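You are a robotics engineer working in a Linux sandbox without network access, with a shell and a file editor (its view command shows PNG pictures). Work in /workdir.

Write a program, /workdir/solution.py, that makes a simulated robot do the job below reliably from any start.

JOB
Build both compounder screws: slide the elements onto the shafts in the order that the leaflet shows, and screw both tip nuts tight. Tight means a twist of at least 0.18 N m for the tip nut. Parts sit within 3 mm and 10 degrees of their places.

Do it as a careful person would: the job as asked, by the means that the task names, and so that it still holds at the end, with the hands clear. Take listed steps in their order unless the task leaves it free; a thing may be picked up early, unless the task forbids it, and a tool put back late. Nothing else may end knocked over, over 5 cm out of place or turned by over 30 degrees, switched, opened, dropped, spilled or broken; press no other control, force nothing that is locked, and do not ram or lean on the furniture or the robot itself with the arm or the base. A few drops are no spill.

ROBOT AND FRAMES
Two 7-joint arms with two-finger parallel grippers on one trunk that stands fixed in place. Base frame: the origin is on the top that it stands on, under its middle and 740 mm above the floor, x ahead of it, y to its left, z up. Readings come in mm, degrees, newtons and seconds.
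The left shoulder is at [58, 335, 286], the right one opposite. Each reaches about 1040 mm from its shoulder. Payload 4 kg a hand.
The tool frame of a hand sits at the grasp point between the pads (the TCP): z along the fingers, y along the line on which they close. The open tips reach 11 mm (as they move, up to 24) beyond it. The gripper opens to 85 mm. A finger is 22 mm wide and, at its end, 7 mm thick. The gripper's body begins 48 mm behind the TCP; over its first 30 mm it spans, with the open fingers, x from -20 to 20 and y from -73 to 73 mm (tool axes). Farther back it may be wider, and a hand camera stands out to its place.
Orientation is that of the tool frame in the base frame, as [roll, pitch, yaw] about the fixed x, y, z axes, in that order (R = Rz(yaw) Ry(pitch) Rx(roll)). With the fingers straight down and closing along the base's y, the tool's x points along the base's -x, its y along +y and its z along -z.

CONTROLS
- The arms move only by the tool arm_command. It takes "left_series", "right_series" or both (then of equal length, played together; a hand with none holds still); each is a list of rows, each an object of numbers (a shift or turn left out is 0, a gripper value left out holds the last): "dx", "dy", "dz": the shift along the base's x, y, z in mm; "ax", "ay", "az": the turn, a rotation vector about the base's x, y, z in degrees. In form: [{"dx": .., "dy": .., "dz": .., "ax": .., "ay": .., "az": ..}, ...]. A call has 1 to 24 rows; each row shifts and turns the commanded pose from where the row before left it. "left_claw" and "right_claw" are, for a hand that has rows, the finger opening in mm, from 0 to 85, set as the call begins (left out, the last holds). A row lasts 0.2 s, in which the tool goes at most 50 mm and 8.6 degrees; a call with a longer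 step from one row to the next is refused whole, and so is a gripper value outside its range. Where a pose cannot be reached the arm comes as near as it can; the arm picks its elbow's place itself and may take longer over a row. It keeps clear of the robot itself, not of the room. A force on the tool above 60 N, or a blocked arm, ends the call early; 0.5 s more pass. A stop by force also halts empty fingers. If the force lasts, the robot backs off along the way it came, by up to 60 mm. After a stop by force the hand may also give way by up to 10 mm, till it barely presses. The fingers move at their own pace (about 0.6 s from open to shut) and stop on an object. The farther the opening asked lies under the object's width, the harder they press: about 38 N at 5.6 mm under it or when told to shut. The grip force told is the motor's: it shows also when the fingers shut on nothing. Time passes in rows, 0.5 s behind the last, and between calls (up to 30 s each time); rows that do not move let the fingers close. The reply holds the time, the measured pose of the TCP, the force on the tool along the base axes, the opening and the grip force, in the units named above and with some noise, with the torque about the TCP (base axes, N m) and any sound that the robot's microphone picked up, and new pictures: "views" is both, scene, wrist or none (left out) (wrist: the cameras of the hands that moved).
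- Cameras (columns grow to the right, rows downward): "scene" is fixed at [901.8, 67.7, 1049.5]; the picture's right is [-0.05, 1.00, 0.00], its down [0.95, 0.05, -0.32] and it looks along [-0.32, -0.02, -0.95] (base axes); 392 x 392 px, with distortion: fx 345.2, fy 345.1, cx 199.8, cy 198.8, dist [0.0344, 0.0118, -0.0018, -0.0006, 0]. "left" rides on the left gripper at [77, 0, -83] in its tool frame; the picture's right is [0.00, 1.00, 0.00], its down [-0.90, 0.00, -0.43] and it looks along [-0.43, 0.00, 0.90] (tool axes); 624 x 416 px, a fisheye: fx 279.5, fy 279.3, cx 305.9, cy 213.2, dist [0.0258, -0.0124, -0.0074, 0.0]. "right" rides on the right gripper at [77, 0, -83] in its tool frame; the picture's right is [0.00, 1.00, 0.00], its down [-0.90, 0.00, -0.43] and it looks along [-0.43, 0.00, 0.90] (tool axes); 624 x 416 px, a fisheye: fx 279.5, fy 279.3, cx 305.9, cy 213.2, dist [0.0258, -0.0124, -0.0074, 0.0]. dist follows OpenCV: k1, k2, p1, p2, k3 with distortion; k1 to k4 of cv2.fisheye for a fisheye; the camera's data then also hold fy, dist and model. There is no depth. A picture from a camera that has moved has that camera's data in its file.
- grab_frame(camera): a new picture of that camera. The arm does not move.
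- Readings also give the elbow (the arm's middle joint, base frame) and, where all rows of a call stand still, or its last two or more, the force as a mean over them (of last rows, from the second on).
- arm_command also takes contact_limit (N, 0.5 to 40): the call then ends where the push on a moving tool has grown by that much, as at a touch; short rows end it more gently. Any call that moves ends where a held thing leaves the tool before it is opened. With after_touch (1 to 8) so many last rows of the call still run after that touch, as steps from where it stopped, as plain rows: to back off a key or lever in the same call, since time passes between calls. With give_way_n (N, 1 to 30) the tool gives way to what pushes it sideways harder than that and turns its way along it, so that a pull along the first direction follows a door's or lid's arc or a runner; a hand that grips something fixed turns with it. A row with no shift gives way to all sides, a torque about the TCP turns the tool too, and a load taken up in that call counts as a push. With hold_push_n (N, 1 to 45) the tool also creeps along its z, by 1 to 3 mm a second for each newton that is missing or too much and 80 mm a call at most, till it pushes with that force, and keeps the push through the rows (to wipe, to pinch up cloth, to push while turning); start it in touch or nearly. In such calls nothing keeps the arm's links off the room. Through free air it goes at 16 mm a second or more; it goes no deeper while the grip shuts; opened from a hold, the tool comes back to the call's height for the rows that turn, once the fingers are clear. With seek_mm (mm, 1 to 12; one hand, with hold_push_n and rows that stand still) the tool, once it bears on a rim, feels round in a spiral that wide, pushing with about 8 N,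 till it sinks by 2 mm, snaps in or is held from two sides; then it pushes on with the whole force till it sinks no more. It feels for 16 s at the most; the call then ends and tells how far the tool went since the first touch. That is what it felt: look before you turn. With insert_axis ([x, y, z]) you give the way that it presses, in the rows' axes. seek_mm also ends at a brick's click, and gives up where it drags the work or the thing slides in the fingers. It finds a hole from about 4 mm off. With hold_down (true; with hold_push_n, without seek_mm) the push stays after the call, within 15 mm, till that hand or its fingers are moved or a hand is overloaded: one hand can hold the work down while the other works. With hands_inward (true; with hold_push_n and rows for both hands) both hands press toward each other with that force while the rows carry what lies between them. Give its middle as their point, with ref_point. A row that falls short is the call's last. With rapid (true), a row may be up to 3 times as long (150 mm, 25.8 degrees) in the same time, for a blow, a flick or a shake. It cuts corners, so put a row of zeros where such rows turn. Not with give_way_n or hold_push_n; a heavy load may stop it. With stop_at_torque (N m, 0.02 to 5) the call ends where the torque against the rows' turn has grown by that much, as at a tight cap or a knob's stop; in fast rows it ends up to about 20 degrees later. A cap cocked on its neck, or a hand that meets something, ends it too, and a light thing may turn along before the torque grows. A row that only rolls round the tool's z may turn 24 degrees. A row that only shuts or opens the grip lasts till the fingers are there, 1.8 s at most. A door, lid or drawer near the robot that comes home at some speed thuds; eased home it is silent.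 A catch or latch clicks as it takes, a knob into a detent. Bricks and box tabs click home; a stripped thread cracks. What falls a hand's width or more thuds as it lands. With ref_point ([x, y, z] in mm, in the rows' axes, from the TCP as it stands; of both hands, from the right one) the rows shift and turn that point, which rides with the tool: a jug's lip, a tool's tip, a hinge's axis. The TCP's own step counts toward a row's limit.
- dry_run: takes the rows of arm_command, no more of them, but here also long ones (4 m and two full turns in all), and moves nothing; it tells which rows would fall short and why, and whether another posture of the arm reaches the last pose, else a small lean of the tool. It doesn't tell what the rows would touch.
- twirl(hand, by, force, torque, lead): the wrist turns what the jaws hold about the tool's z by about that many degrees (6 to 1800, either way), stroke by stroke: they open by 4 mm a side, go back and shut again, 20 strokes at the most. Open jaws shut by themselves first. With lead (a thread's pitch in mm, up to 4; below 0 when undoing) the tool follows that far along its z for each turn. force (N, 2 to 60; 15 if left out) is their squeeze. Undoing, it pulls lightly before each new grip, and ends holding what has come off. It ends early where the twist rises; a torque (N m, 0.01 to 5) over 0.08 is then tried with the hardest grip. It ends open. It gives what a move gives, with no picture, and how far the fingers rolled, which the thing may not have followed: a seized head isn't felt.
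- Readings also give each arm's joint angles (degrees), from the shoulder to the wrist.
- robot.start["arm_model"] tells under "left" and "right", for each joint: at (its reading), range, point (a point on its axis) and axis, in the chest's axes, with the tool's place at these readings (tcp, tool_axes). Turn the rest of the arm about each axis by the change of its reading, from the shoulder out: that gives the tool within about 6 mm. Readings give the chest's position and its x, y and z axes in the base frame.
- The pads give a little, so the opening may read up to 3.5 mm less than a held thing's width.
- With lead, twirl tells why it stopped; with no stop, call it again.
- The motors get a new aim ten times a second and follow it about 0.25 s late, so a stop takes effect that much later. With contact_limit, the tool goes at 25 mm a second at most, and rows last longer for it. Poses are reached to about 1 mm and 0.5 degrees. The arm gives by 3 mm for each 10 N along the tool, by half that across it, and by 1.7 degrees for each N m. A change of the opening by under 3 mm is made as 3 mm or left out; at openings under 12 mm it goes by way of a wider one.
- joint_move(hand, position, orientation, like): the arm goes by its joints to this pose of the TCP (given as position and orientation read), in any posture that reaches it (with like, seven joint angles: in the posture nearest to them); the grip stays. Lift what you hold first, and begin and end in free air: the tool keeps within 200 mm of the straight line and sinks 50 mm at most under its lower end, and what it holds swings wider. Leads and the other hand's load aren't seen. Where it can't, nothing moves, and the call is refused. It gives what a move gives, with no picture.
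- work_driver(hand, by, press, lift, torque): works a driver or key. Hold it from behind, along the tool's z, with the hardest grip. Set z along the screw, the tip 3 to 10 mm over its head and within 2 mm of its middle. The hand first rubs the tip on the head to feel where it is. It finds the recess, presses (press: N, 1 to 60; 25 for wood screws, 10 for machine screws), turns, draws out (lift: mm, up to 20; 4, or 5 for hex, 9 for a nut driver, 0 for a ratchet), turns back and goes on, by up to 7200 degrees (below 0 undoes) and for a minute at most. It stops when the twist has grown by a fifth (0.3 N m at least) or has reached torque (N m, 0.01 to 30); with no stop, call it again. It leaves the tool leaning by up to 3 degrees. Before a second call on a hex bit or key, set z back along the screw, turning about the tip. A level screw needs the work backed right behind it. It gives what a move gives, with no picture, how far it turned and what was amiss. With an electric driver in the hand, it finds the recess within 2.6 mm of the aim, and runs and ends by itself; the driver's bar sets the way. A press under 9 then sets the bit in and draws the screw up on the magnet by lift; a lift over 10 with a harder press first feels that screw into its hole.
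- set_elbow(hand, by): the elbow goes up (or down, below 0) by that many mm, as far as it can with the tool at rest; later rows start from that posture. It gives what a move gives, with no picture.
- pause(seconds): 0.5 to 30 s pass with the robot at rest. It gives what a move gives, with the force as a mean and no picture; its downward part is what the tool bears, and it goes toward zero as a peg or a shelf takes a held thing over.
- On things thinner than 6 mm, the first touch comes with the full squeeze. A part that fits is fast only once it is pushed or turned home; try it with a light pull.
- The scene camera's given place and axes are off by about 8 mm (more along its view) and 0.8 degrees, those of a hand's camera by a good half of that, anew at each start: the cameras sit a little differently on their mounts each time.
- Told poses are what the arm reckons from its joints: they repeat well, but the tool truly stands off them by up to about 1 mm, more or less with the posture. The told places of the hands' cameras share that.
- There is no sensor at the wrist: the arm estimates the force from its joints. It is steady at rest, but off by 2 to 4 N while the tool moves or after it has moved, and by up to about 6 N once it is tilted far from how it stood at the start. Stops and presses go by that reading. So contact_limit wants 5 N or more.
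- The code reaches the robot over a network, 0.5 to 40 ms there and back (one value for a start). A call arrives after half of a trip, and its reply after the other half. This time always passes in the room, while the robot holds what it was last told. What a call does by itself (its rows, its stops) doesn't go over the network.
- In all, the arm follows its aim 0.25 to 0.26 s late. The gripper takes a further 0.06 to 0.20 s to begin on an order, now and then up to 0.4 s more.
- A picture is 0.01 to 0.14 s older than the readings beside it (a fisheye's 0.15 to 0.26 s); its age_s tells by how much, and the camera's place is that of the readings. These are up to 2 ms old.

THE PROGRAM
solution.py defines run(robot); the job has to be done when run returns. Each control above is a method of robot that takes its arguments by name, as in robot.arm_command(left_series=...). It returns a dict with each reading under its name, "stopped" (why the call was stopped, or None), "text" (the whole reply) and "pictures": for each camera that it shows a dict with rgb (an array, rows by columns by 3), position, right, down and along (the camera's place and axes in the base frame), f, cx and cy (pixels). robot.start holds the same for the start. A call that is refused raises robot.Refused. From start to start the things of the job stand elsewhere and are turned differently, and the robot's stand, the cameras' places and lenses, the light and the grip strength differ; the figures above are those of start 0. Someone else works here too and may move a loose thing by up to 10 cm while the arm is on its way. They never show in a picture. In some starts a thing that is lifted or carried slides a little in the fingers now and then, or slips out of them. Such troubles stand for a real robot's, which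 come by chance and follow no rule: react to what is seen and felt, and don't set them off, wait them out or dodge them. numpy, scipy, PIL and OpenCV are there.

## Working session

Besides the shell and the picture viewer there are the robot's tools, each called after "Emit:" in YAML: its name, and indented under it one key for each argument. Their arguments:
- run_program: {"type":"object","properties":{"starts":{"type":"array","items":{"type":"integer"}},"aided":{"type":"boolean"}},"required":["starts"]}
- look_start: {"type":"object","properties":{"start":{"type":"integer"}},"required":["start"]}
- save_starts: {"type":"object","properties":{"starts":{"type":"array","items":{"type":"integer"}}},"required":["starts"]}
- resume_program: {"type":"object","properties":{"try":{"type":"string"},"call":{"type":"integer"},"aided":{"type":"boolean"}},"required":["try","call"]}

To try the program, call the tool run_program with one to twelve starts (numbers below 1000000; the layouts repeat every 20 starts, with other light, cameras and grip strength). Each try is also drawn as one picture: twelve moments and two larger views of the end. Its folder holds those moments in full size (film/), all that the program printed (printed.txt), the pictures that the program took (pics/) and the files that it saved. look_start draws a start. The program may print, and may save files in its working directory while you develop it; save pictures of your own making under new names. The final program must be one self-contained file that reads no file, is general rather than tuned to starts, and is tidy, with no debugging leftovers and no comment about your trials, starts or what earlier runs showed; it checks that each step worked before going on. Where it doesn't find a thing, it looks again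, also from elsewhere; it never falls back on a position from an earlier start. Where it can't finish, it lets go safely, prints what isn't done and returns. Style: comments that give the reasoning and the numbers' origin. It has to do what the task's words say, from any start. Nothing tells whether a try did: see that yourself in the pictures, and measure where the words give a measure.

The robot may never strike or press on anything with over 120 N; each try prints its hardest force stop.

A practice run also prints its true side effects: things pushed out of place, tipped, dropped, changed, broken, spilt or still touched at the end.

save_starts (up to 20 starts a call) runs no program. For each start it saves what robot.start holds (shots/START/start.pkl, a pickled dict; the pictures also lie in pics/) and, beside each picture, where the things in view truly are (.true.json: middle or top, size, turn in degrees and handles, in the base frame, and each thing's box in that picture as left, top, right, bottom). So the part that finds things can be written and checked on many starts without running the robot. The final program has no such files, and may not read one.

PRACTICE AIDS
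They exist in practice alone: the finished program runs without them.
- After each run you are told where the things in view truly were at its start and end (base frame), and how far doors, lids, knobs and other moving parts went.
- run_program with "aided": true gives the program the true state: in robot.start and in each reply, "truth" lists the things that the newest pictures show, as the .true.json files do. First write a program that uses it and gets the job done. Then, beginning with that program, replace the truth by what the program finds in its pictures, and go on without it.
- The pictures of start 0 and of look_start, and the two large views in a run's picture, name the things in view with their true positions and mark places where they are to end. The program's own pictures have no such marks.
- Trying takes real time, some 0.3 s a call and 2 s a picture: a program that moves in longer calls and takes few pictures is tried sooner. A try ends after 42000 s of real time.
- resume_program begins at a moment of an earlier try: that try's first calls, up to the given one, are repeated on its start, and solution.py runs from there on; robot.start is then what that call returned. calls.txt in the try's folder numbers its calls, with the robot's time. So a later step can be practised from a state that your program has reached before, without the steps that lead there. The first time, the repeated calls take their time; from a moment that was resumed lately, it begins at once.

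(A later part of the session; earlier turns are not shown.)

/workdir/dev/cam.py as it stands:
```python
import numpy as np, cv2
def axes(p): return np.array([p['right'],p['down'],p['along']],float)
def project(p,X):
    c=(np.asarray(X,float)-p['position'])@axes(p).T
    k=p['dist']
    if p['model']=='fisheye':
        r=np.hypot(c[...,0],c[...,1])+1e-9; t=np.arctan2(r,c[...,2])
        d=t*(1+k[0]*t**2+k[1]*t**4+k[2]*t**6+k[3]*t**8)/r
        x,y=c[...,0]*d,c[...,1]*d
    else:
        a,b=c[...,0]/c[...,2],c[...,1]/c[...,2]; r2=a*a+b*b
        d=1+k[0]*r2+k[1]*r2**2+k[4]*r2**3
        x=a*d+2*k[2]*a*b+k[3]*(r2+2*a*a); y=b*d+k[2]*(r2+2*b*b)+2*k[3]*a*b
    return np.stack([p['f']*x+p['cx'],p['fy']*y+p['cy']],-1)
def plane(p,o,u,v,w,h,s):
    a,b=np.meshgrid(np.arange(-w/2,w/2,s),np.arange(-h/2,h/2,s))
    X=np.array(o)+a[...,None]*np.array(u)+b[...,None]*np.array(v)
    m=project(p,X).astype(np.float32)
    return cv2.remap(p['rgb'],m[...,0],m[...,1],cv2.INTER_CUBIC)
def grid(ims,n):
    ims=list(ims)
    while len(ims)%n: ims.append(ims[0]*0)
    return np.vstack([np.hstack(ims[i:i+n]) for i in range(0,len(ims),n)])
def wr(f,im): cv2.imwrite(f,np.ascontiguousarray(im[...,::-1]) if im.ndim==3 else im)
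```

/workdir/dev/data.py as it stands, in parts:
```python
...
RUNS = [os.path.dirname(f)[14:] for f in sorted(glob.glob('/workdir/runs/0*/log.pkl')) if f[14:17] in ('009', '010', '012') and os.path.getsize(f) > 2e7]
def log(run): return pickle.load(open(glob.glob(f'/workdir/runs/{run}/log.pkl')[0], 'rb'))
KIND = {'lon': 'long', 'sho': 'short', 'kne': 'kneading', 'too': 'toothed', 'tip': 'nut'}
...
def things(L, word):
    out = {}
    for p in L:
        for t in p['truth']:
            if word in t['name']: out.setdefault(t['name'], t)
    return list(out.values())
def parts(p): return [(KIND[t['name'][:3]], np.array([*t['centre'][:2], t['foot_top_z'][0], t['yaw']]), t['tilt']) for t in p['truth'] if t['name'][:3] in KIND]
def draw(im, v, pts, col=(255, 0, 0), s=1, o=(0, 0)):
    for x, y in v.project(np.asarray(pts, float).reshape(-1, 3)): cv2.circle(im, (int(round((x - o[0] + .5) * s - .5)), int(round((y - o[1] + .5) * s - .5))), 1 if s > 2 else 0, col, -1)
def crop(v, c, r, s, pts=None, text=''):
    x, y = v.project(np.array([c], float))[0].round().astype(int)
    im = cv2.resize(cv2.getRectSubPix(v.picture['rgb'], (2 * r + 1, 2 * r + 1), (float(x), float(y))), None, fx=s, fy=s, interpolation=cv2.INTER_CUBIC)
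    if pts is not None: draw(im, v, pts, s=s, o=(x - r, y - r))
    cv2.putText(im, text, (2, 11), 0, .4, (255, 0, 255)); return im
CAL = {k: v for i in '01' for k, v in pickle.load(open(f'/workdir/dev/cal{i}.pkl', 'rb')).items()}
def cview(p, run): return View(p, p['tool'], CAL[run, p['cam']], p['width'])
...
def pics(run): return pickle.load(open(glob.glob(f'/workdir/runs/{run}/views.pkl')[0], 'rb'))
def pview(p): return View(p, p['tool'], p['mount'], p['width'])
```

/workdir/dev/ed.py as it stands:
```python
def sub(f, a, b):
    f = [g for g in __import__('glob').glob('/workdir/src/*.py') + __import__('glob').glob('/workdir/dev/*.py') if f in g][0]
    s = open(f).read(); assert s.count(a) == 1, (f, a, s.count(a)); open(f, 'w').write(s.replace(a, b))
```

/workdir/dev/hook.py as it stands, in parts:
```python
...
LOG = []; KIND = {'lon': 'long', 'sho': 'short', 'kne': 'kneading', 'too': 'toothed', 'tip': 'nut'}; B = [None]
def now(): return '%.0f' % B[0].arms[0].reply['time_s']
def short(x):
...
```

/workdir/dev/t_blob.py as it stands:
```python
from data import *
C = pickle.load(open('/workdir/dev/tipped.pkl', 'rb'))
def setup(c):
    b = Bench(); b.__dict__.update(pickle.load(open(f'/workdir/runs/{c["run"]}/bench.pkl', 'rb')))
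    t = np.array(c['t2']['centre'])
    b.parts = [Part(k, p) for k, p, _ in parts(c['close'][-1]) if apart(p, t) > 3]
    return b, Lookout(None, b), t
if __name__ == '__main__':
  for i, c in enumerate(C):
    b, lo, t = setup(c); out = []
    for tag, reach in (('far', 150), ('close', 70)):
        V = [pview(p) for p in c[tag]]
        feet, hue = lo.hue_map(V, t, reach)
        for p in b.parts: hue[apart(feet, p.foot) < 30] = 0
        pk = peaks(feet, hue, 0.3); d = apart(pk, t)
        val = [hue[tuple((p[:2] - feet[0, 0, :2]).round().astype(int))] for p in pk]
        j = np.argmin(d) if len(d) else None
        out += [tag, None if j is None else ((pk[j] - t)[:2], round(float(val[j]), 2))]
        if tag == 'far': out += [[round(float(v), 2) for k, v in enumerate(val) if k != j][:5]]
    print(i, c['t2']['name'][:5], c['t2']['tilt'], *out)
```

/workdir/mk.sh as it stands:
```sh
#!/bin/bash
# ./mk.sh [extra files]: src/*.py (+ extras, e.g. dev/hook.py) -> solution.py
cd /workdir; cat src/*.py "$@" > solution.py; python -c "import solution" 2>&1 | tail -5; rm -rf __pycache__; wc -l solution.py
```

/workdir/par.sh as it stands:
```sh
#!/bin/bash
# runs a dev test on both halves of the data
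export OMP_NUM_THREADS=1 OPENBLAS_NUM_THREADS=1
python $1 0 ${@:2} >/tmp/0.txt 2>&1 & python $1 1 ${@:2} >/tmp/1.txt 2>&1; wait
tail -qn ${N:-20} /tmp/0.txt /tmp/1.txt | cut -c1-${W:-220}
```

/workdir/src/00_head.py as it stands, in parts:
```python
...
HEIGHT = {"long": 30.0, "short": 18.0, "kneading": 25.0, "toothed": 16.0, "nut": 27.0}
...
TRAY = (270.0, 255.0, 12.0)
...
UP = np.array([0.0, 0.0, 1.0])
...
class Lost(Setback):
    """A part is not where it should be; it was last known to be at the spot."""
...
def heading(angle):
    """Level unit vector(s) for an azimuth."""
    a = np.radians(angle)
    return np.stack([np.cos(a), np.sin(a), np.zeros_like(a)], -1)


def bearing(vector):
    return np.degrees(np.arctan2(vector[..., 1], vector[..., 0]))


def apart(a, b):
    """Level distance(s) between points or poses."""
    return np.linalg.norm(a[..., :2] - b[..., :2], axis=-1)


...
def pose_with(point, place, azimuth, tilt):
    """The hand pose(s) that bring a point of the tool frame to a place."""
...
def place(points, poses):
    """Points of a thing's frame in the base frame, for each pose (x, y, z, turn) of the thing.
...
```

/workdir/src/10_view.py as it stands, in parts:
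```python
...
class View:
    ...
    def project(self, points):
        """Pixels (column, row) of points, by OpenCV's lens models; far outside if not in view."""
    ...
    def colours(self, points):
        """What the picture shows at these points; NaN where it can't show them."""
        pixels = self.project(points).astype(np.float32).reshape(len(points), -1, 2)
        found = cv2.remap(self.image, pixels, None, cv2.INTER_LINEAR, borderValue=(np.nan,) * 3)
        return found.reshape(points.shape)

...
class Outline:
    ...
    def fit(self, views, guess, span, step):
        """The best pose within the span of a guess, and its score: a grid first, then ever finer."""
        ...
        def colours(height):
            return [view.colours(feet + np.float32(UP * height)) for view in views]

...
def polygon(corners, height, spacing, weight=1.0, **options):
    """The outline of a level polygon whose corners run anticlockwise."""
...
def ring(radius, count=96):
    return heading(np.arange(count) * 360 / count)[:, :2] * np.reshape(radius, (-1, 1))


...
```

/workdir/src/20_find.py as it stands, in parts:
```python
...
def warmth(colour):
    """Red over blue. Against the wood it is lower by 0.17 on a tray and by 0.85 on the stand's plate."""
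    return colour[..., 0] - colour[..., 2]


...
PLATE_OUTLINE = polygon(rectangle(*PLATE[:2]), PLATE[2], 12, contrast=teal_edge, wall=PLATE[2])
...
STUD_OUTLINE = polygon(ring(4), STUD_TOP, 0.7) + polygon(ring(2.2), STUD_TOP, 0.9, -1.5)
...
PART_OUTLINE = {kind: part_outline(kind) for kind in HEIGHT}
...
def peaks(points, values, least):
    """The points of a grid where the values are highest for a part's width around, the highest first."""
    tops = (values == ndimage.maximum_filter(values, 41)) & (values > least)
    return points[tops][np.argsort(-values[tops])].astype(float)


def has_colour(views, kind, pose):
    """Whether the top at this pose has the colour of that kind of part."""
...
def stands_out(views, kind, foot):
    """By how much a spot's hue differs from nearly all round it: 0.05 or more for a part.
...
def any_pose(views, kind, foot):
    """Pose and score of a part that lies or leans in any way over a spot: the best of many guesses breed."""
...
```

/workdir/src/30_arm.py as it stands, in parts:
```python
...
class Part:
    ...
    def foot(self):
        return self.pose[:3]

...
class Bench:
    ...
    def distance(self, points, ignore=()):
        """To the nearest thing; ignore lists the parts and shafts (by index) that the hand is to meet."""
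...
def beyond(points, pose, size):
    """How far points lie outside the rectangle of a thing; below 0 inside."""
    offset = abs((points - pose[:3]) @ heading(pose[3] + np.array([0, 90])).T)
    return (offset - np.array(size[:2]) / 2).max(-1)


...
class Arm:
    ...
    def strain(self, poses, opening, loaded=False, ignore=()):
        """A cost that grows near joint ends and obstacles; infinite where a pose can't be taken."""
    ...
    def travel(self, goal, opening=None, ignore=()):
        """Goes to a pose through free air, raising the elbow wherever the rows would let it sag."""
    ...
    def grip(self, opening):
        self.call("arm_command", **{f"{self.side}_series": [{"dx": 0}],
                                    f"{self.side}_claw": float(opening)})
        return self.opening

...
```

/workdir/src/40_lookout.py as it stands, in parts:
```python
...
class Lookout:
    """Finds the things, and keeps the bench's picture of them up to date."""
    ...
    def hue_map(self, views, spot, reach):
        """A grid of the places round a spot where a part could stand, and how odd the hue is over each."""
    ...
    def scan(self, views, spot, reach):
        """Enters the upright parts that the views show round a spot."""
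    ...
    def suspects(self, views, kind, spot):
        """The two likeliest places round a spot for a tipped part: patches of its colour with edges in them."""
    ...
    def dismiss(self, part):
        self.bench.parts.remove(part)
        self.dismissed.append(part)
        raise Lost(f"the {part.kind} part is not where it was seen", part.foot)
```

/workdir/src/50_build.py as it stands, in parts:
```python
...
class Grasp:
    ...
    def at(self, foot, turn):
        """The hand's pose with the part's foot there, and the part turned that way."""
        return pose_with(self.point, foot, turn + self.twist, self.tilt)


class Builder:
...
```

View /workdir/runs/016_start463/film.png

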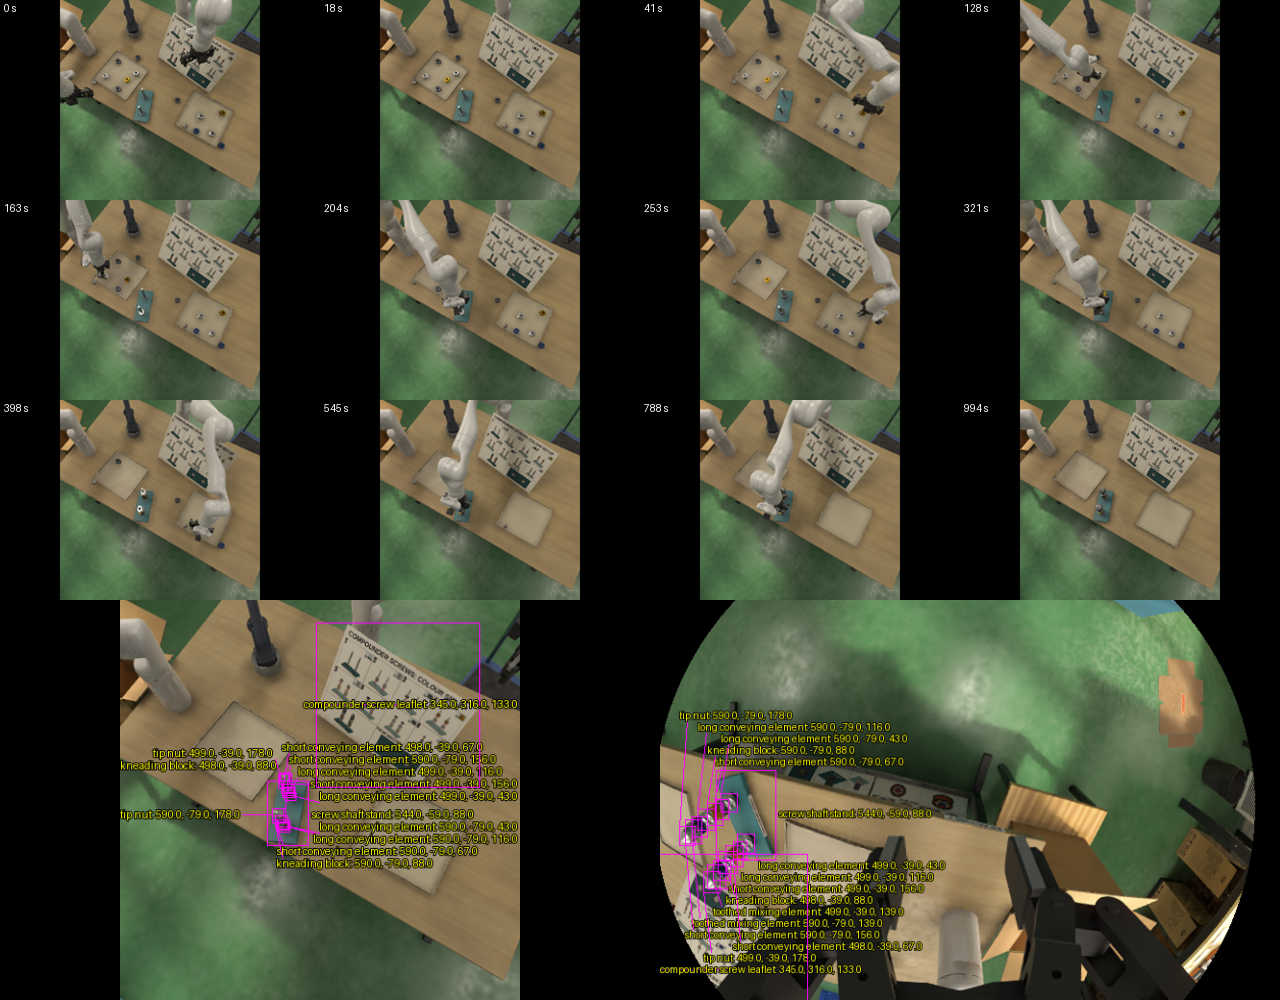

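```bash
cd /workdir && grep -v "^    \. " runs/016_start463/printed.txt | cut -c1-900 | sed -n 1,8p; grep -v "^    \. " runs/016_start463/printed.txt | cut -c1-220 | awk '$1>=230 && $1<=480' | head -40; cat dev/data.py
```

```text
18 find_large_things () -> None
43 scan ((v v v v v) [714.0, 283.0, 0.0, 45.3] 280) -> None
   parts (long[702.2, 258.1, 4.0, 59.8]/0.52/0 long[817.9, 288.7, 4.0, 122.6]/0.47/0 short[566.9, 152.8, 0.0, 74.9]/0.47/0 kneading[717.2, 392.5, 4.0, 46.2]/0.47/0 toothed[779.6, 207.0, 4.0, 31.4]/0.44/0 toothed[896.9, 321.3, 0.0, 103.2]/0.44/0 nut[734.0, 152.3, 4.0, 112.5]/0.17/0) trays ([293.0, -155.3, 0.0, 41.0] [714.0, 283.0, 0.0, 45.3]) stand [542.5, -60.0, 0.0, -23.6] leaf [395.0, 236.8, 0.0, -53.8] 8.0 ['[4.0, 3.8, 3.4, -0.3, -0.0, 0.0]', '[0.0, 0.0, 0.0, 0.0, 0.0, 0.0]']
98 scan ((v v v v v) [296.2, -152.7, 0.0, 40.7] 280) -> None
   parts (long[323.6, -55.4, 4.0, 84.3]/0.60/0 long[289.1, -251.7, 4.0, 106.7]/0.57/0 long[702.2, 258.1, 4.0, 59.8]/0.52/0 long[817.9, 288.7, 4.0, 122.6]/0.47/0 long[349.3, -120.8, 4.0, 132.4]/0.39/0 short[202.0, -152.2, 4.0, 43.8]/0.53/0 short[205.5, -17.8, 0.0, 106.9]/0.52/0 short[393.6, -190.6, 4.0, 70.1]/0.52/0 short[566.9, 152.8, 0.0, 74.9]/0.47/0 kneading[717.2, 392.5, 4.0, 46.2]/0.47/0 toothed[779.6, 207.0, 4.0, 31.4]/0.44/0 toothed[896.9, 321.3, 0.0, 103.2]/0.44/0 nut[734.0, 152.3, 4.0, 112.5]/0.17/0 nut[305.7, -334.3, 0.0, 157.5]/0.15/0) trays ([296.2, -152.7, 0.0, 40.7] [714.0, 283.0, 0.0, 45.3]) stand [545.1, -58.8, 0.0, -23.6] leaf [395.0, 236.8, 0.0, -53.8] 8.0 ['[4.0, 3.8, 3.4, -0.3, -0.0, 0.0]', '[-3.6, -1.5, 2.5, -0.3, -0.2, -0.1]']
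98 choose (long (0 1)) -> <r long[323.6, -55.4, 4.0, 84.3]/0.60/0 az154 t10 l10 s1 f0>
130 check (long[323.6, -55.3, 4.0, 85.5]/0.60/0 (v) (12 12 0 90)) -> None
132 check (long[323.5, -55.4, 4.0, 85.6]/0.60/0 (v v) (1.50 1.50 0 5)) -> None
231 thread (<r short[393.7, -190.1, 4.0, 68.2]/0.52/0 az299 t0 l4 s0 f180> [498.3, -39.2, 177.0]) -> [498.3, -39.2, 177.0]
239 slide_on (<r short[393.7, -190.1, 4.0, 68.2]/0.52/0 az299 t0 l4 s0 f180> [498.3, -39.2, 177.0]) -> None
239 choose (kneading (0 1)) -> <l kneading[717.2, 392.5, 4.0, 46.2]/0.47/0 az376 t0 l4 s0 f0>
246 check (kneading[717.8, 393.2, 4.0, 43.5]/0.47/0 (v) (12 12 0 90)) -> None
249 check (kneading[717.8, 392.9, 4.0, 44.8]/0.47/0 (v v) (1.50 1.50 0 5)) -> None
254 pick (<l kneading[717.8, 392.9, 4.0, 44.8]/0.47/0 az375 t0 l4 s0 f0> (0 1)) -> <l kneading[717.8, 392.9, 4.0, 44.8]/0.47/0 az373 t0 l4 s0 f0>
258 carry (<l kneading[717.8, 392.9, 4.0, 44.8]/0.47/0 az373 t0 l4 s0 f0>) -> [499.4, -38.8, 177.0]
262 thread (<l kneading[717.8, 392.9, 4.0, 44.8]/0.47/0 az373 t0 l4 s0 f0> [499.4, -38.8, 177.0]) -> [499.4, -38.8, 177.0]
271 slide_on (<l kneading[717.8, 392.9, 4.0, 44.8]/0.47/0 az373 t0 l4 s0 f0> [499.4, -38.8, 177.0]) -> None
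271 choose (kneading (1)) -> None
293 scan ((v v v v) [296.1, -152.8, 0.0] 200) -> None
293 seek (kneading None) -> None
293 choose (kneading (1)) -> <r kneading[349.0, -122.0, 4.0, 132.6]/0.57/0 az153 t10 l4 s1 f0>
303 check (kneading[349.0, -121.7, 4.0, 132.0]/0.57/0 (v) (12 12 0 90)) -> None
306 check (kneading[349.1, -121.7, 4.0, 132.3]/0.57/0 (v v) (1.50 1.50 0 5)) -> None
311 pick (<r kneading[349.1, -121.7, 4.0, 132.3]/0.57/0 az152 t10 l4 s1 f0> (1)) -> <r kneading[349.1, -121.7, 4.0, 132.3]/0.57/0 az152 t10 l4 s1 f0>
316 carry (<r kneading[349.1, -121.7, 4.0, 132.3]/0.57/0 az152 t10 l4 s1 f0>) -> [589.7, -78.9, 177.0]
321 thread (<r kneading[349.1, -121.7, 4.0, 132.3]/0.57/0 az152 t10 l4 s1 f0> [589.7, -78.9, 177.0]) -> [589.7, -78.9, 177.0]
329 slide_on (<r kneading[349.1, -121.7, 4.0, 132.3]/0.57/0 az152 t10 l4 s1 f0> [589.7, -78.9, 177.0]) -> None
329 choose (long (0 1)) -> <l long[702.2, 258.1, 4.0, 59.8]/0.52/0 az390 t0 l10 s0 f0>
337 check (long[701.9, 258.5, 4.0, 60.8]/0.52/0 (v) (12 12 0 90)) -> None
340 check (long[702.2, 258.3, 4.0, 60.5]/0.52/0 (v v) (1.50 1.50 0 5)) -> None
346 pick (<l long[702.2, 258.3, 4.0, 60.5]/0.52/0 az390 t0 l10 s0 f0> (0 1)) -> <l long[702.2, 258.3, 4.0, 60.5]/0.52/0 az391 t0 l10 s0 f0>
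349 carry (<l long[702.2, 258.3, 4.0, 60.5]/0.52/0 az391 t0 l10 s0 f0>) -> [499.4, -38.9, 177.0]
354 thread (<l long[702.2, 258.3, 4.0, 60.5]/0.52/0 az391 t0 l10 s0 f0> [499.4, -38.9, 177.0]) -> [499.4, -38.9, 177.0]
364 slide_on (<l long[702.2, 258.3, 4.0, 60.5]/0.52/0 az391 t0 l10 s0 f0> [499.4, -38.9, 177.0]) -> None
364 choose (long (1)) -> <l long[817.9, 288.7, 4.0, 122.6]/0.47/0 az323 t20 l10 s1 f180>
367 check (long[818.4, 287.9, 4.0, 121.4]/0.47/0 (v) (12 12 0 90)) -> None
370 check (long[818.1, 287.8, 4.0, 120.5]/0.47/0 (v v) (1.50 1.50 0 5)) -> None
375 pick (<l long[818.1, 287.8, 4.0, 120.5]/0.47/0 az320 t20 l10 s1 f180> (1)) -> <l long[818.1, 287.8, 4.0, 120.5]/0.47/0 az321 t20 l10 s1 f180>
378 carry (<l long[818.1, 287.8, 4.0, 120.5]/0.47/0 az321 t20 l10 s1 f180>) -> [590.6, -78.6, 177.0]
383 thread (<l long[818.1, 287.8, 4.0, 120.5]/0.47/0 az321 t20 l10 s1 f180> [590.6, -78.6, 177.0]) -> [590.6, -78.6, 177.0]
392 slide_on (<l long[818.1, 287.8, 4.0, 120.5]/0.47/0 az321 t20 l10 s1 f180> [590.6, -78.6, 177.0]) -> None
392 choose (toothed (0 1)) -> <l toothed[779.6, 207.0, 4.0, 31.4]/0.44/0 az321 t10 l4 s0 f0>
395 check (toothed[779.6, 206.9, 4.0, 31.3]/0.44/0 (v) (12 12 0 90)) -> None
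398 check (toothed[779.5, 206.7, 4.0, 30.4]/0.44/0 (v v) (1.50 1.50 0 5)) -> None
402 pick (<l toothed[779.5, 206.7, 4.0, 30.4]/0.44/0 az320 t10 l4 s0 f0> (0 1)) -> <l toothed[779.5, 206.7, 4.0, 30.4]/0.44/0 az321 t10 l4 s0 f0>
407 carry (<l toothed[779.5, 206.7, 4.0, 30.4]/0.44/0 az321 t10 l4 s0 f0>) -> [498.9, -39.4, 177.0]
412 thread (<l toothed[779.5, 206.7, 4.0, 30.4]/0.44/0 az321 t10 l4 s0 f0> [498.9, -39.4, 177.0]) -> [498.9, -39.4, 177.0]
419 slide_on (<l toothed[779.5, 206.7, 4.0, 30.4]/0.44/0 az321 t10 l4 s0 f0> [498.9, -39.4, 177.0]) -> None
import pickle, glob, os, sys, time, json, warnings
sys.path.insert(0, '/workdir/dev')
from cam import grid, wr, plane
for f in sorted(glob.glob('/workdir/src/*.py')): exec(compile(open(f).read(), f, 'exec'))
np.set_printoptions(precision=2, suppress=True, linewidth=200)
RUNS = [os.path.dirname(f)[14:] for f in sorted(glob.glob('/workdir/runs/0*/log.pkl')) if f[14:17] in ('009', '010', '012') and os.path.getsize(f) > 2e7]
def log(run): return pickle.load(open(glob.glob(f'/workdir/runs/{run}/log.pkl')[0], 'rb'))
KIND = {'lon': 'long', 'sho': 'short', 'kne': 'kneading', 'too': 'toothed', 'tip': 'nut'}
MOUNTS = pickle.load(open('/workdir/dev/mounts.pkl', 'rb')) if os.path.exists('/workdir/dev/mounts.pkl') else {}
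def view(p, run=None): return View(p, p['tool'], MOUNTS.get((run, p['cam']), np.zeros(6)).copy(), p['width'])
def things(L, word):
    out = {}
    for p in L:
        for t in p['truth']:
            if word in t['name']: out.setdefault(t['name'], t)
    return list(out.values())
def parts(p): return [(KIND[t['name'][:3]], np.array([*t['centre'][:2], t['foot_top_z'][0], t['yaw']]), t['tilt']) for t in p['truth'] if t['name'][:3] in KIND]
def draw(im, v, pts, col=(255, 0, 0), s=1, o=(0, 0)):
    for x, y in v.project(np.asarray(pts, float).reshape(-1, 3)): cv2.circle(im, (int(round((x - o[0] + .5) * s - .5)), int(round((y - o[1] + .5) * s - .5))), 1 if s > 2 else 0, col, -1)
def crop(v, c, r, s, pts=None, text=''):
    x, y = v.project(np.array([c], float))[0].round().astype(int)
    im = cv2.resize(cv2.getRectSubPix(v.picture['rgb'], (2 * r + 1, 2 * r + 1), (float(x), float(y))), None, fx=s, fy=s, interpolation=cv2.INTER_CUBIC)
    if pts is not None: draw(im, v, pts, s=s, o=(x - r, y - r))
    cv2.putText(im, text, (2, 11), 0, .4, (255, 0, 255)); return im
CAL = {k: v for i in '01' for k, v in pickle.load(open(f'/workdir/dev/cal{i}.pkl', 'rb')).items()}
def cview(p, run): return View(p, p['tool'], CAL[run, p['cam']], p['width'])
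warnings.simplefilter('ignore')
def pics(run): return pickle.load(open(glob.glob(f'/workdir/runs/{run}/views.pkl')[0], 'rb'))
def pview(p): return View(p, p['tool'], p['mount'], p['width'])
```

```bash
cd /workdir && grep -v "^    \. " runs/016_start463/printed.txt | cut -c1-200 | awk '$1>=419 && $1<=500' | head -20; cat > dev/t_a.py <<'EOF'
from data import *
L = pics('016_start463')
V = [pview(p) for p in L if p['cam'] == 'right' and p['t'] < 99][1:]
pose = np.array([349, -122, 4, 132.])
ims = [crop(v, pose[:3] + UP * 25, 30, 4) for v in V]
for kind in ('kneading', 'long'):
    print(kind, PART_OUTLINE[kind].fit(V, pose, (2, 2, 0, 9), 1), has_colour(V, kind, pose))
    top = polygon(ring(1) * [11, 8.5], HEIGHT[kind], 3).points; ground = polygon(ring(40), 0, 8).points
    for v in V:
        s = np.nanmedian(v.colours(place(top, pose)), 0) - np.nanmedian(v.colours(place(ground, pose)), 0); print('  ', s.mean().round(2), warmth(s).round(2))
C = [p for p in L if p['tag'] == 'carry' and 425 < p['t'] < 450]
st = np.array([544.5, -59, 0, -23.6])
for p in C:
    v = pview(p); print(p['t'], v.tool[0], PLATE_OUTLINE.fit([v], st, (8, 8, 0, 4), 2), PLATE_OUTLINE.fit([v], st, (120, 120, 0, 35), 8))
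im = C[0]['rgb'].copy(); draw(im, pview(C[0]), place(PLATE_OUTLINE.points, st))
top = np.hstack(ims); im = cv2.resize(im, None, fx=top.shape[1] / im.shape[1], fy=top.shape[1] / im.shape[1])
cv2.imwrite('v/a.png', np.vstack([top, im[:, :top.shape[1]]])[..., ::-1])
EOF
python dev/t_a.py
```

```text
419 slide_on (<l toothed[779.5, 206.7, 4.0, 30.4]/0.44/0 az321 t10 l4 s0 f0> [498.9, -39.4, 177.0]) -> None
419 choose (toothed (1)) -> <l toothed[896.9, 321.3, 0.0, 103.2]/0.44/0 az393 t40 l4 s1 f0>
428 check (toothed[896.8, 320.4, 0.0, 104.6]/0.44/0 (v) (12 12 0 90)) -> None
430 check (toothed[897.1, 320.3, 0.0, 105.1]/0.44/0 (v v) (1.50 1.50 0 5)) -> None
435 pick (<l toothed[897.1, 320.3, 0.0, 105.1]/0.44/0 az395 t40 l4 s1 f0> (1)) -> <l toothed[897.1, 320.3, 0.0, 105.1]/0.44/0 az395 t40 l4 s1 f0>
446 carry (<l toothed[897.1, 320.3, 0.0, 105.1]/0.44/0 az395 t40 l4 s1 f0>) RAISED Setback('the stand is not where it was seen')
457 set_down (<l toothed[352.1, -76.3, 4.0, -49.5]/0.44/1 az240 t40 l4 s1 f0>) -> None
458 choose (toothed (1)) -> <l toothed[352.1, -76.3, 4.0, -49.5]/0.44/1 az71 t10 l4 s1 f180>
468 check (toothed[352.7, -76.2, 4.0, -48.5]/0.44/1 (v) (12 12 0 90)) -> None
471 check (toothed[352.7, -76.4, 4.0, -48.7]/0.44/1 (v v) (1.50 1.50 0 5)) -> None
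475 pick (<l toothed[352.7, -76.4, 4.0, -48.7]/0.44/1 az71 t10 l4 s1 f180> (1)) -> <l toothed[352.7, -76.4, 4.0, -48.7]/0.44/1 az41 t20 l4 s1 f180>
480 carry (<l toothed[352.7, -76.4, 4.0, -48.7]/0.44/1 az41 t20 l4 s1 f180>) -> [590.4, -79.4, 177.0]
485 thread (<l toothed[352.7, -76.4, 4.0, -48.7]/0.44/1 az41 t20 l4 s1 f180> [590.4, -79.4, 177.0]) -> [590.4, -79.4, 177.0]
493 slide_on (<l toothed[352.7, -76.4, 4.0, -48.7]/0.44/1 az41 t20 l4 s1 f180> [590.4, -79.4, 177.0]) -> None
493 choose (short (0 1)) -> <l short[201.8, -152.3, 4.0, 43.6]/0.54/0 az244 t0 l4 s0 f180>
497 check (short[203.0, -152.2, 4.0, 44.3]/0.54/0 (v) (12 12 0 90)) -> None
499 check (short[202.8, -152.2, 4.0, 44.0]/0.54/0 (v v) (1.50 1.50 0 5)) -> None
kneading (array([ 349.19, -122.  ,    4.  ,  132.  ]), np.float64(0.5803399834678877)) False
   0.39 -0.15
   0.42 -0.15
   0.46 -0.18
   -0.66 1.09
   -0.63 1.03
long (array([ 349.31, -120.81,    4.  ,  132.  ]), np.float64(0.38832986486718507)) True
   0.39 -0.15
   0.41 -0.11
   0.44 -0.14
   -0.66 1.05
   -0.67 0.98
442.9 [594.9 -11.1 234.9] (array([543.62, -60.12,   0.  , -22.68]), np.float64(0.21681987387163906)) (array([543.5 , -60.  ,   0.  , -22.55]), np.float64(0.215472294809684))
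444.5 [595.  -11.1 234.9] (array([543.75, -60.25,   0.  , -22.62]), np.float64(0.21828420508850546)) (array([543.5 , -60.  ,   0.  , -22.81]), np.float64(0.21601677100124808))
446.2 [595.  -11.1 234.9] (array([543.5 , -60.12,   0.  , -22.75]), np.float64(0.21639158064065825)) (array([543.5 , -60.  ,   0.  , -22.81]), np.float64(0.21522937922339067))
```

View /workdir/v/a.png

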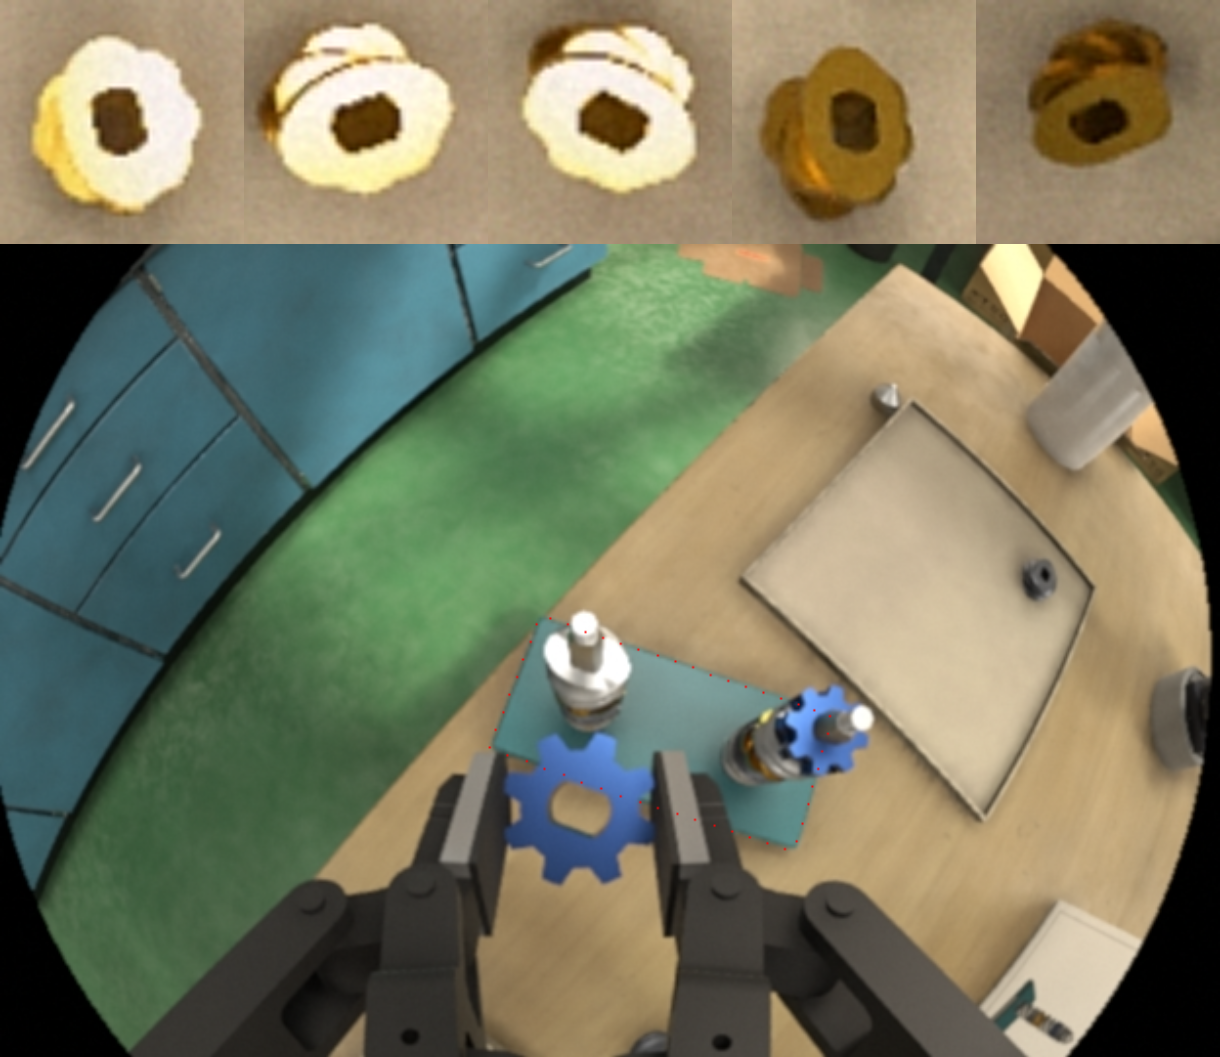

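```bash
cd /workdir && ls runs/*/views.pkl | tr '\n' ' '; echo; cat > dev/t_b.py <<'EOF'
from data import *
import collections
S = collections.defaultdict(list)
def steps(V, kind, pose):
    top = polygon(ring(1) * [11, 8.5], 16 if kind == "nut" else HEIGHT[kind], 3).points; ground = polygon(ring(40), 0, 8).points
    return np.array([np.nanmedian(f, 0) - np.nanmedian(a, 0) for f, a in ([v.colours(place(p, pose)) for p in (top, ground)] for v in V) if np.isfinite(f).any() and np.isfinite(a).any()])
print(RUNS)
def groups():
    for run in RUNS:
        L = log(run)
        print(run, collections.Counter((p['cam'], p.get('tag')) for p in L).most_common(6)) if run == RUNS[0] else 0
        for cam in ('left', 'right'):
            P = [p for p in L if p['cam'] == cam and p.get('tag') in ('survey', 'tray')]
            if P and (run, cam) in CAL: yield run, P, [cview(p, run) for p in P]
    for f in sorted(glob.glob('/workdir/runs/*/views.pkl')):
        L = pickle.load(open(f, 'rb'))
        for cam in ('left', 'right'):
            P = [p for p in L if p['cam'] == cam and p['tag2'] == 'survey'][1:]
            if P: yield f, P, [pview(p) for p in P]
G = []
for run, P, V in groups():
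    T = {(k, tuple(p.round())): (k, p) for q in P for k, p, t in parts(q) if t < 5}
    c = np.mean([v.place for v in V], 0)
    for k, p in T.values():
        if apart(p, c) < 280:
            s = steps(V, k, p)
            if len(s) > 1: S[k].append(s)
pickle.dump(dict(S), open('/workdir/dev/colours.pkl', 'wb'))
for k, A in S.items():
    for name, f in (('median', lambda s: np.median(s, 0)), ('darkest', lambda s: s[np.argmin(s.mean(1))])):
        X = np.array([f(s) for s in A]); print(k, len(X), name, np.percentile(X.mean(1), [0, 2, 50, 98, 100]), np.percentile(warmth(X), [0, 2, 50, 98, 100]))
EOF
timeout 500 python dev/t_b.py 2>&1 | tail -20
```

```text
runs/013_start400/views.pkl runs/013_start421/views.pkl runs/013_start442/views.pkl runs/013_start463/views.pkl runs/015_start507/views.pkl runs/015_start524/views.pkl runs/015_start546/views.pkl runs/015_start569/views.pkl runs/016_start421/views.pkl runs/016_start463/views.pkl 
['009_start25', '010_start116', '010_start46', '010_start67', '012_start141', '012_start162', '012_start183', '012_start204', '012_start228', '012_start249', '012_start270', '012_start291', '012_start313', '012_start334']
009_start25 [(('left', 'look'), 8), (('left', 'hover'), 8), (('right', 'look'), 5), (('right', 'hover'), 5), (('right', 'grip'), 5), (('right', 'stand'), 5)]
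long 95 median [-0.21 -0.11  0.17  0.46  0.51] [-0.46 -0.44 -0.18 -0.12 -0.07]
long 95 darkest [-0.36 -0.29  0.03  0.38  0.42] [-0.43 -0.37 -0.18 -0.12 -0.12]
kneading 48 median [-0.84 -0.64 -0.42  0.08  0.39] [-0.15  0.21  0.99  1.1   1.1 ]
kneading 48 darkest [-1.2  -0.98 -0.61 -0.35 -0.25] [0.66 0.67 1.04 1.11 1.12]
toothed 48 median [-0.9  -0.9  -0.66 -0.01  0.2 ] [-1.14 -1.13 -0.98 -0.86 -0.84]
toothed 48 darkest [-1.07 -1.04 -0.78 -0.38 -0.06] [-1.14 -1.13 -0.98 -0.9  -0.9 ]
short 96 median [-0.82 -0.71 -0.44 -0.03  0.05] [-0.45 -0.43 -0.25 -0.22 -0.21]
short 96 darkest [-0.96 -0.92 -0.56 -0.28 -0.14] [-0.61 -0.52 -0.25 -0.21 -0.21]
nut 48 median [-0.35 -0.33 -0.13  0.2   0.23] [-0.34 -0.34 -0.17 -0.04 -0.03]
nut 48 darkest [-0.41 -0.39 -0.21  0.14  0.15] [-0.31 -0.29 -0.15 -0.03 -0.01]
```

```bash
cd /workdir && cat > dev/t_c.py <<'EOF'
from data import *
R = []; K = []
for f in sorted(glob.glob('/workdir/runs/*/views.pkl')):
    L = pickle.load(open(f, 'rb'))
    st = things(L, 'stand')
    if not st: continue
    st = np.array([*st[0]['centre'][:2], 0, st[0]['yaw']])
    for p in L:
        if p['tag'] == 'carry':
            v = pview(p); pose, s = PLATE_OUTLINE.fit([v], st, (8, 8, 0, 4), 2)
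            sh = min((pose[:3] + heading(pose[3]) * d for d in (-50, 50)), key=lambda x: np.linalg.norm(v.project(x[None] + UP * 177)[0] - [306, 200]))
            R.append((s, STUD_OUTLINE.fit([v], np.r_[sh, 0], (2.4, 2.4, 0, 0), 0.6)[1], max(STUD_OUTLINE.fit([v], np.r_[sh + heading(a) * d, 0], (2.4, 2.4, 0, 0), 0.6)[1] for a in (0., 120., 240.) for d in (15, 40))))
    A = [p for p in L if p['tag'] in ('approach', 'pick')]
    for a, b in zip(A, A[1:]):
        if b['t'] - a['t'] < 6 and b['tool'][0][2] < a['tool'][0][2] - 5:
            k, pose, t = min(parts(b), key=lambda x: apart(x[1], b['tool'][0]))
            if k == 'nut': continue
            V = [pview(a), pview(b)]
            sc = {kk: PART_OUTLINE[kk].fit(V, pose, (4, 4, 0, 5), 1.2)[1] for kk in HEIGHT if kk != 'nut'}
            own = sc.pop(k); K.append((round(max(sc.values()) / own, 2), k, max(sc, key=sc.get), round(own, 2)))
R = np.array(R); print(len(R), np.percentile(R, [0, 2, 10, 50, 90, 100], axis=0).T)
print(len(K), [tuple(map(str, k)) for k in sorted(K)[::-1][:8]])
EOF
timeout 500 python dev/t_c.py 2>&1 | tail -20
```

```text
88 [[0.22 0.22 0.32 0.39 0.46 0.48]
 [0.18 0.34 0.4  0.53 0.65 0.82]
 [0.06 0.08 0.09 0.11 0.2  0.26]]
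142 [('0.96', 'long', 'kneading', '0.54'), ('0.91', 'long', 'kneading', '0.53'), ('0.9', 'long', 'kneading', '0.51'), ('0.9', 'kneading', 'long', '0.36'), ('0.89', 'long', 'kneading', '0.51'), ('0.86', 'long', 'kneading', '0.58'), ('0.85', 'toothed', 'short', '0.49'), ('0.84', 'toothed', 'short', '0.45')]
```

```bash
cd /workdir && grep -c "darkest" src/20_find.py; cat > /tmp/e2.py <<'EOF'
import sys; sys.path.insert(0, '/workdir/dev')
from ed import sub
sub('20_find', '''# A top's range of brightness and of warmth against the ground round it, glints allowed for.
PART_COLOUR = {"long": ((-0.6, 1.2), (-0.55, 0.02)), "short": ((-1.5, 0.3), (-0.6, -0.1)),
               "kneading": ((-1.5, 1.0), (0.1, 2.0)), "toothed": ((-1.8, 1.0), (-2.0, -0.6)),
               "nut": ((-0.7, 0.7), (-0.55, 0.02))}''', '''# A top's range of brightness and of warmth against the ground: bright and dark steel, brass, blue, steel.
PART_COLOUR = {"long": ((-0.9, 1.2), (-0.6, 0.02)), "short": ((-1.8, 0.2), (-0.75, -0.1)),
               "kneading": ((-1.8, 1.0), (0.1, 2.0)), "toothed": ((-2.0, 1.0), (-2.0, -0.6)),
               "nut": ((-1.0, 0.7), (-0.55, 0.06))}''')
sub('20_find', '''    step = np.median(steps, 0)
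    return all(''', '''    step = min(steps, key=np.mean)      # glare turns any metal white, so the darkest view tells most
    return all(''')
sub('40_look', '''        for span, step in (((8, 8, 0, 4), 2), ((120, 120, 0, 35), 8)):
            pose, score = PLATE_OUTLINE.fit(views, self.bench.stand, span, step)
            if score > 0.22:''', '''        # Farther off it takes a better match, since the bench's edge looks like one side of the plate.
        for span, step, least in (((25, 25, 0, 8), 3, 0.15), ((120, 120, 0, 35), 8, 0.3)):
            pose, score = PLATE_OUTLINE.fit(views, self.bench.stand, span, step)
            if score > least:''')
sub('40_look', '''        pose, _ = outline.fit(views, part.pose, span, 1.2)
''', '''        pose, score = outline.fit(views, part.pose, span, 1.2)
''')
sub('40_look', '''        if part.kind != "nut":
            # A screw's''', '''        if part.kind != "nut":
            # Two views give the top's height, which tells the kinds apart whatever the light.
            if len(views) > 1 and any(PART_OUTLINE[kind].fit(views, pose, (4, 4, 0, 5), 1.2)[1] > 1.03 * score
                                      for kind in HEIGHT if kind != part.kind):
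                self.dismiss(part)
            # A screw's''')
EOF
python /tmp/e2.py; cat > dev/t_d.py <<'EOF'
from t_blob import *
for i, c in enumerate(C):
    if i % 2 != int(sys.argv[1]): continue
    b, lo, t = setup(c); kind = KIND[c['t2']['name'][:3]]
    b.area = np.r_[np.mean(b.trays, 0)[:3], bearing(b.trays[1] - b.trays[0])]
    V = [pview(p) for p in c['far']]
    b.parts = []; lo.scan(V, t * [1, 1, 0], 200)
    near = [(p.kind, round(float(p.score), 2)) for p in b.parts if apart(p.foot, t) < 25]
    s = lo.suspects(V, kind, t * [1, 1, 0])
    print('%2d' % i, kind, int(c['t2']['tilt']), near, [int(apart(f, t)) for f in s])
EOF
timeout 550 bash par.sh dev/t_d.py 2>&1 | tail -32
```

```text
0
 0 long 90 [] [1]
 2 toothed 65 [] [2]
 4 long 90 [] [3, 208]
 6 nut 133 [('nut', 0.11)] [3, 137]
 8 long 90 [('nut', 0.1)] [220, 145]
10 nut 133 [('nut', 0.1)] [2, 201]
12 kneading 90 [] [1]
14 long 90 [('nut', 0.1)] [1]
16 long 90 [] [1]
18 short 90 [] [189, 2]
20 nut 133 [('nut', 0.1)] [5]
22 short 90 [('nut', 0.13)] [2, 91]
24 toothed 90 [] [1, 202]
26 long 90 [('nut', 0.11)] [2, 177]
 1 short 90 [] [1]
 3 nut 133 [('nut', 0.1)] [3]
 5 short 90 [] [1, 131]
 7 long 90 [] [2, 134]
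 9 toothed 36 [] [0]
11 long 90 [('nut', 0.11)] [2, 127]
13 nut 92 [] [202, 213]
15 kneading 90 [] [3]
17 short 90 [] [1, 51]
19 kneading 90 [] [3]
21 long 90 [('nut', 0.11)] [4, 144]
23 kneading 90 [] [2]
25 nut 90 [] [3]
27 short 90 [('nut', 0.11)] [3, 94]
```

```bash
cd /workdir && cat > dev/t_e.py <<'EOF'
from t_blob import *
ims = []
for i in (8, 13, 22):
    c = C[i]
    b, lo, t = setup(c); kind = KIND[c['t2']['name'][:3]]
    b.area = np.r_[np.mean(b.trays, 0)[:3], bearing(b.trays[1] - b.trays[0])]
    V = [pview(p) for p in c['far']]
    b.parts = []; lo.scan(V, t * [1, 1, 0], 200)
    feet, hue = lo.hue_map(V, t, 200)
    for part in b.parts: hue[apart(feet, part.foot) < 30] *= not part.sure
    print(i, kind, [(k, int(apart(p, t)), int(tl)) for k, p, tl in parts(c['far'][0]) if tl > 5])
    for f in peaks(feet, hue, 0.4)[:7]:
        print('   ', int(apart(f, t)), round(float(any_pose(V, kind, f)[1]), 2), round(float(stands_out(V, kind, f)), 2), has_colour(V, kind, np.r_[f + UP * (20 - HEIGHT[kind]) * (kind != "nut"), 0]))
EOF
timeout 550 python dev/t_e.py 2>&1 | tail -32
```

```text
8 long [('long', 140, 90), ('long', 0, 90), ('nut', 101, 133)]
    224 0.13 0.02 True
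    216 0.12 0.01 True
    2 0.15 0.15 True
    242 0.13 0.17 True
    145 0.19 0.13 True
    220 0.31 0.02 True
    243 0.14 0.01 True
13 nut [('nut', 0, 92)]
    213 0.16 0.02 True
    273 0.09 0.07 True
    202 0.17 0.02 True
    137 0.14 0.0 True
    6 0.14 0.02 True
22 short [('long', 124, 180), ('long', 91, 90), ('short', 0, 90), ('nut', 152, 133)]
    2 0.26 0.27 True
    91 0.21 0.19 True
    153 0.16 0.14 False
    216 0.07 0.01 True
    215 0.07 0.01 True
    160 0.27 0.01 True
```

```bash
cd /workdir && cat > /tmp/e3.py <<'EOF'
import sys; sys.path.insert(0, '/workdir/dev')
from ed import sub
sub('40_look', '''        return [foot for rating, foot in sorted(rated, key=lambda one: -one[0])[:2] if rating > 0.17]''',
'''        rated.sort(key=lambda one: apart(one[1], spot) / 2500 - one[0])
        return [foot for rating, foot in rated if rating > 0.15][:2]''')
EOF
python /tmp/e3.py; cat > dev/e_force.py <<'EOF'

# ======== development only: lets go of parts on purpose, to exercise the recovery
_carry = Builder.carry; _rng = [None]; _count = {}
def carry(self, g):
    arm, bench, part = g.arm, self.bench, g.part
    if _rng[0] is None: _rng[0] = np.random.default_rng(int(self.robot.start['left_position'][0] * 10) % 1000)
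    rng = _rng[0]; key = sum(map(len, bench.stacks))
    if key in _count or rng.random() > (0.9 if part.kind == 'nut' else 0.35):
        _count[key] = 1
        return _carry(self, g)
    _count[key] = 1
    mode = rng.choice(['tumble', 'stud', 'sight'], p=MODES)
    if mode == 'tumble':
        spots = np.c_[part.foot[:2] + rng.uniform(-130, 130, (600, 2)), np.full(600, rng.choice([35, 45, 60]))]
        spots = spots[(np.min([beyond(spots, t, TRAY) for t in bench.trays], 0) < -8) & (bench.distance(spots * [1, 1, 0]) > 30)]
        poses = pose_with(g.point, spots, rng.uniform(0, 360, len(spots)), min(g.tilt + 62, 65))
        cost = arm.strain(poses, 60, True)
        if not len(cost) or not np.isfinite(cost.min()): return _carry(self, g)
        arm.travel(poses[np.argmin(np.maximum(cost, 0.3))])
    else:
        stud = _carry(self, g)
        if mode == 'stud': arm.travel(g.at(stud + UP * 14, bench.stand[3] + g.flip + rng.choice([0, 20])), ignore=[g.shaft])
    print(now(), 'FORCED', mode, part.kind, short(arm.pose))
    arm.held = None; arm.grip(60)
    raise Lost('forced drop', arm.pose[:3])
Builder.carry = carry
_inspect = Lookout.inspect
def inspect(self, kind, foot):
    r = _inspect(self, kind, foot)
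    print('   TRUE', [(t['name'][:5], t['centre'], t['tilt'], t['yaw']) for t in LOG[-1]['truth'] if t['name'][:3] in KIND and (5 < t['tilt'] < 175 or apart(np.array(t['centre']), foot) < 30)])
    return r
Lookout.inspect = inspect
MODES = [0.6, 0.25, 0.15]
EOF
cat > dev/sum.sh <<'EOF'
#!/bin/bash
# sum.sh RUN [max lines]: the notable lines of each try
for d in /workdir/runs/$1*; do echo "== $(basename $d)"; grep -E "RAISED|NOTE|Giving|CRASH|NOT done|seek|inspect|TRUE|FORCED|cpu|set_down|search_shaft" $d/printed.txt | grep -vE "twirl|^[0-9]+ check" | sed -E 's/ F \[[^]]*\] q \[[^]]*\]//' | cut -c1-${3:-190} | head -${2:-40}; done
EOF
bash mk.sh dev/hook.py dev/e_force.py
```

```text
1658 solution.py
```

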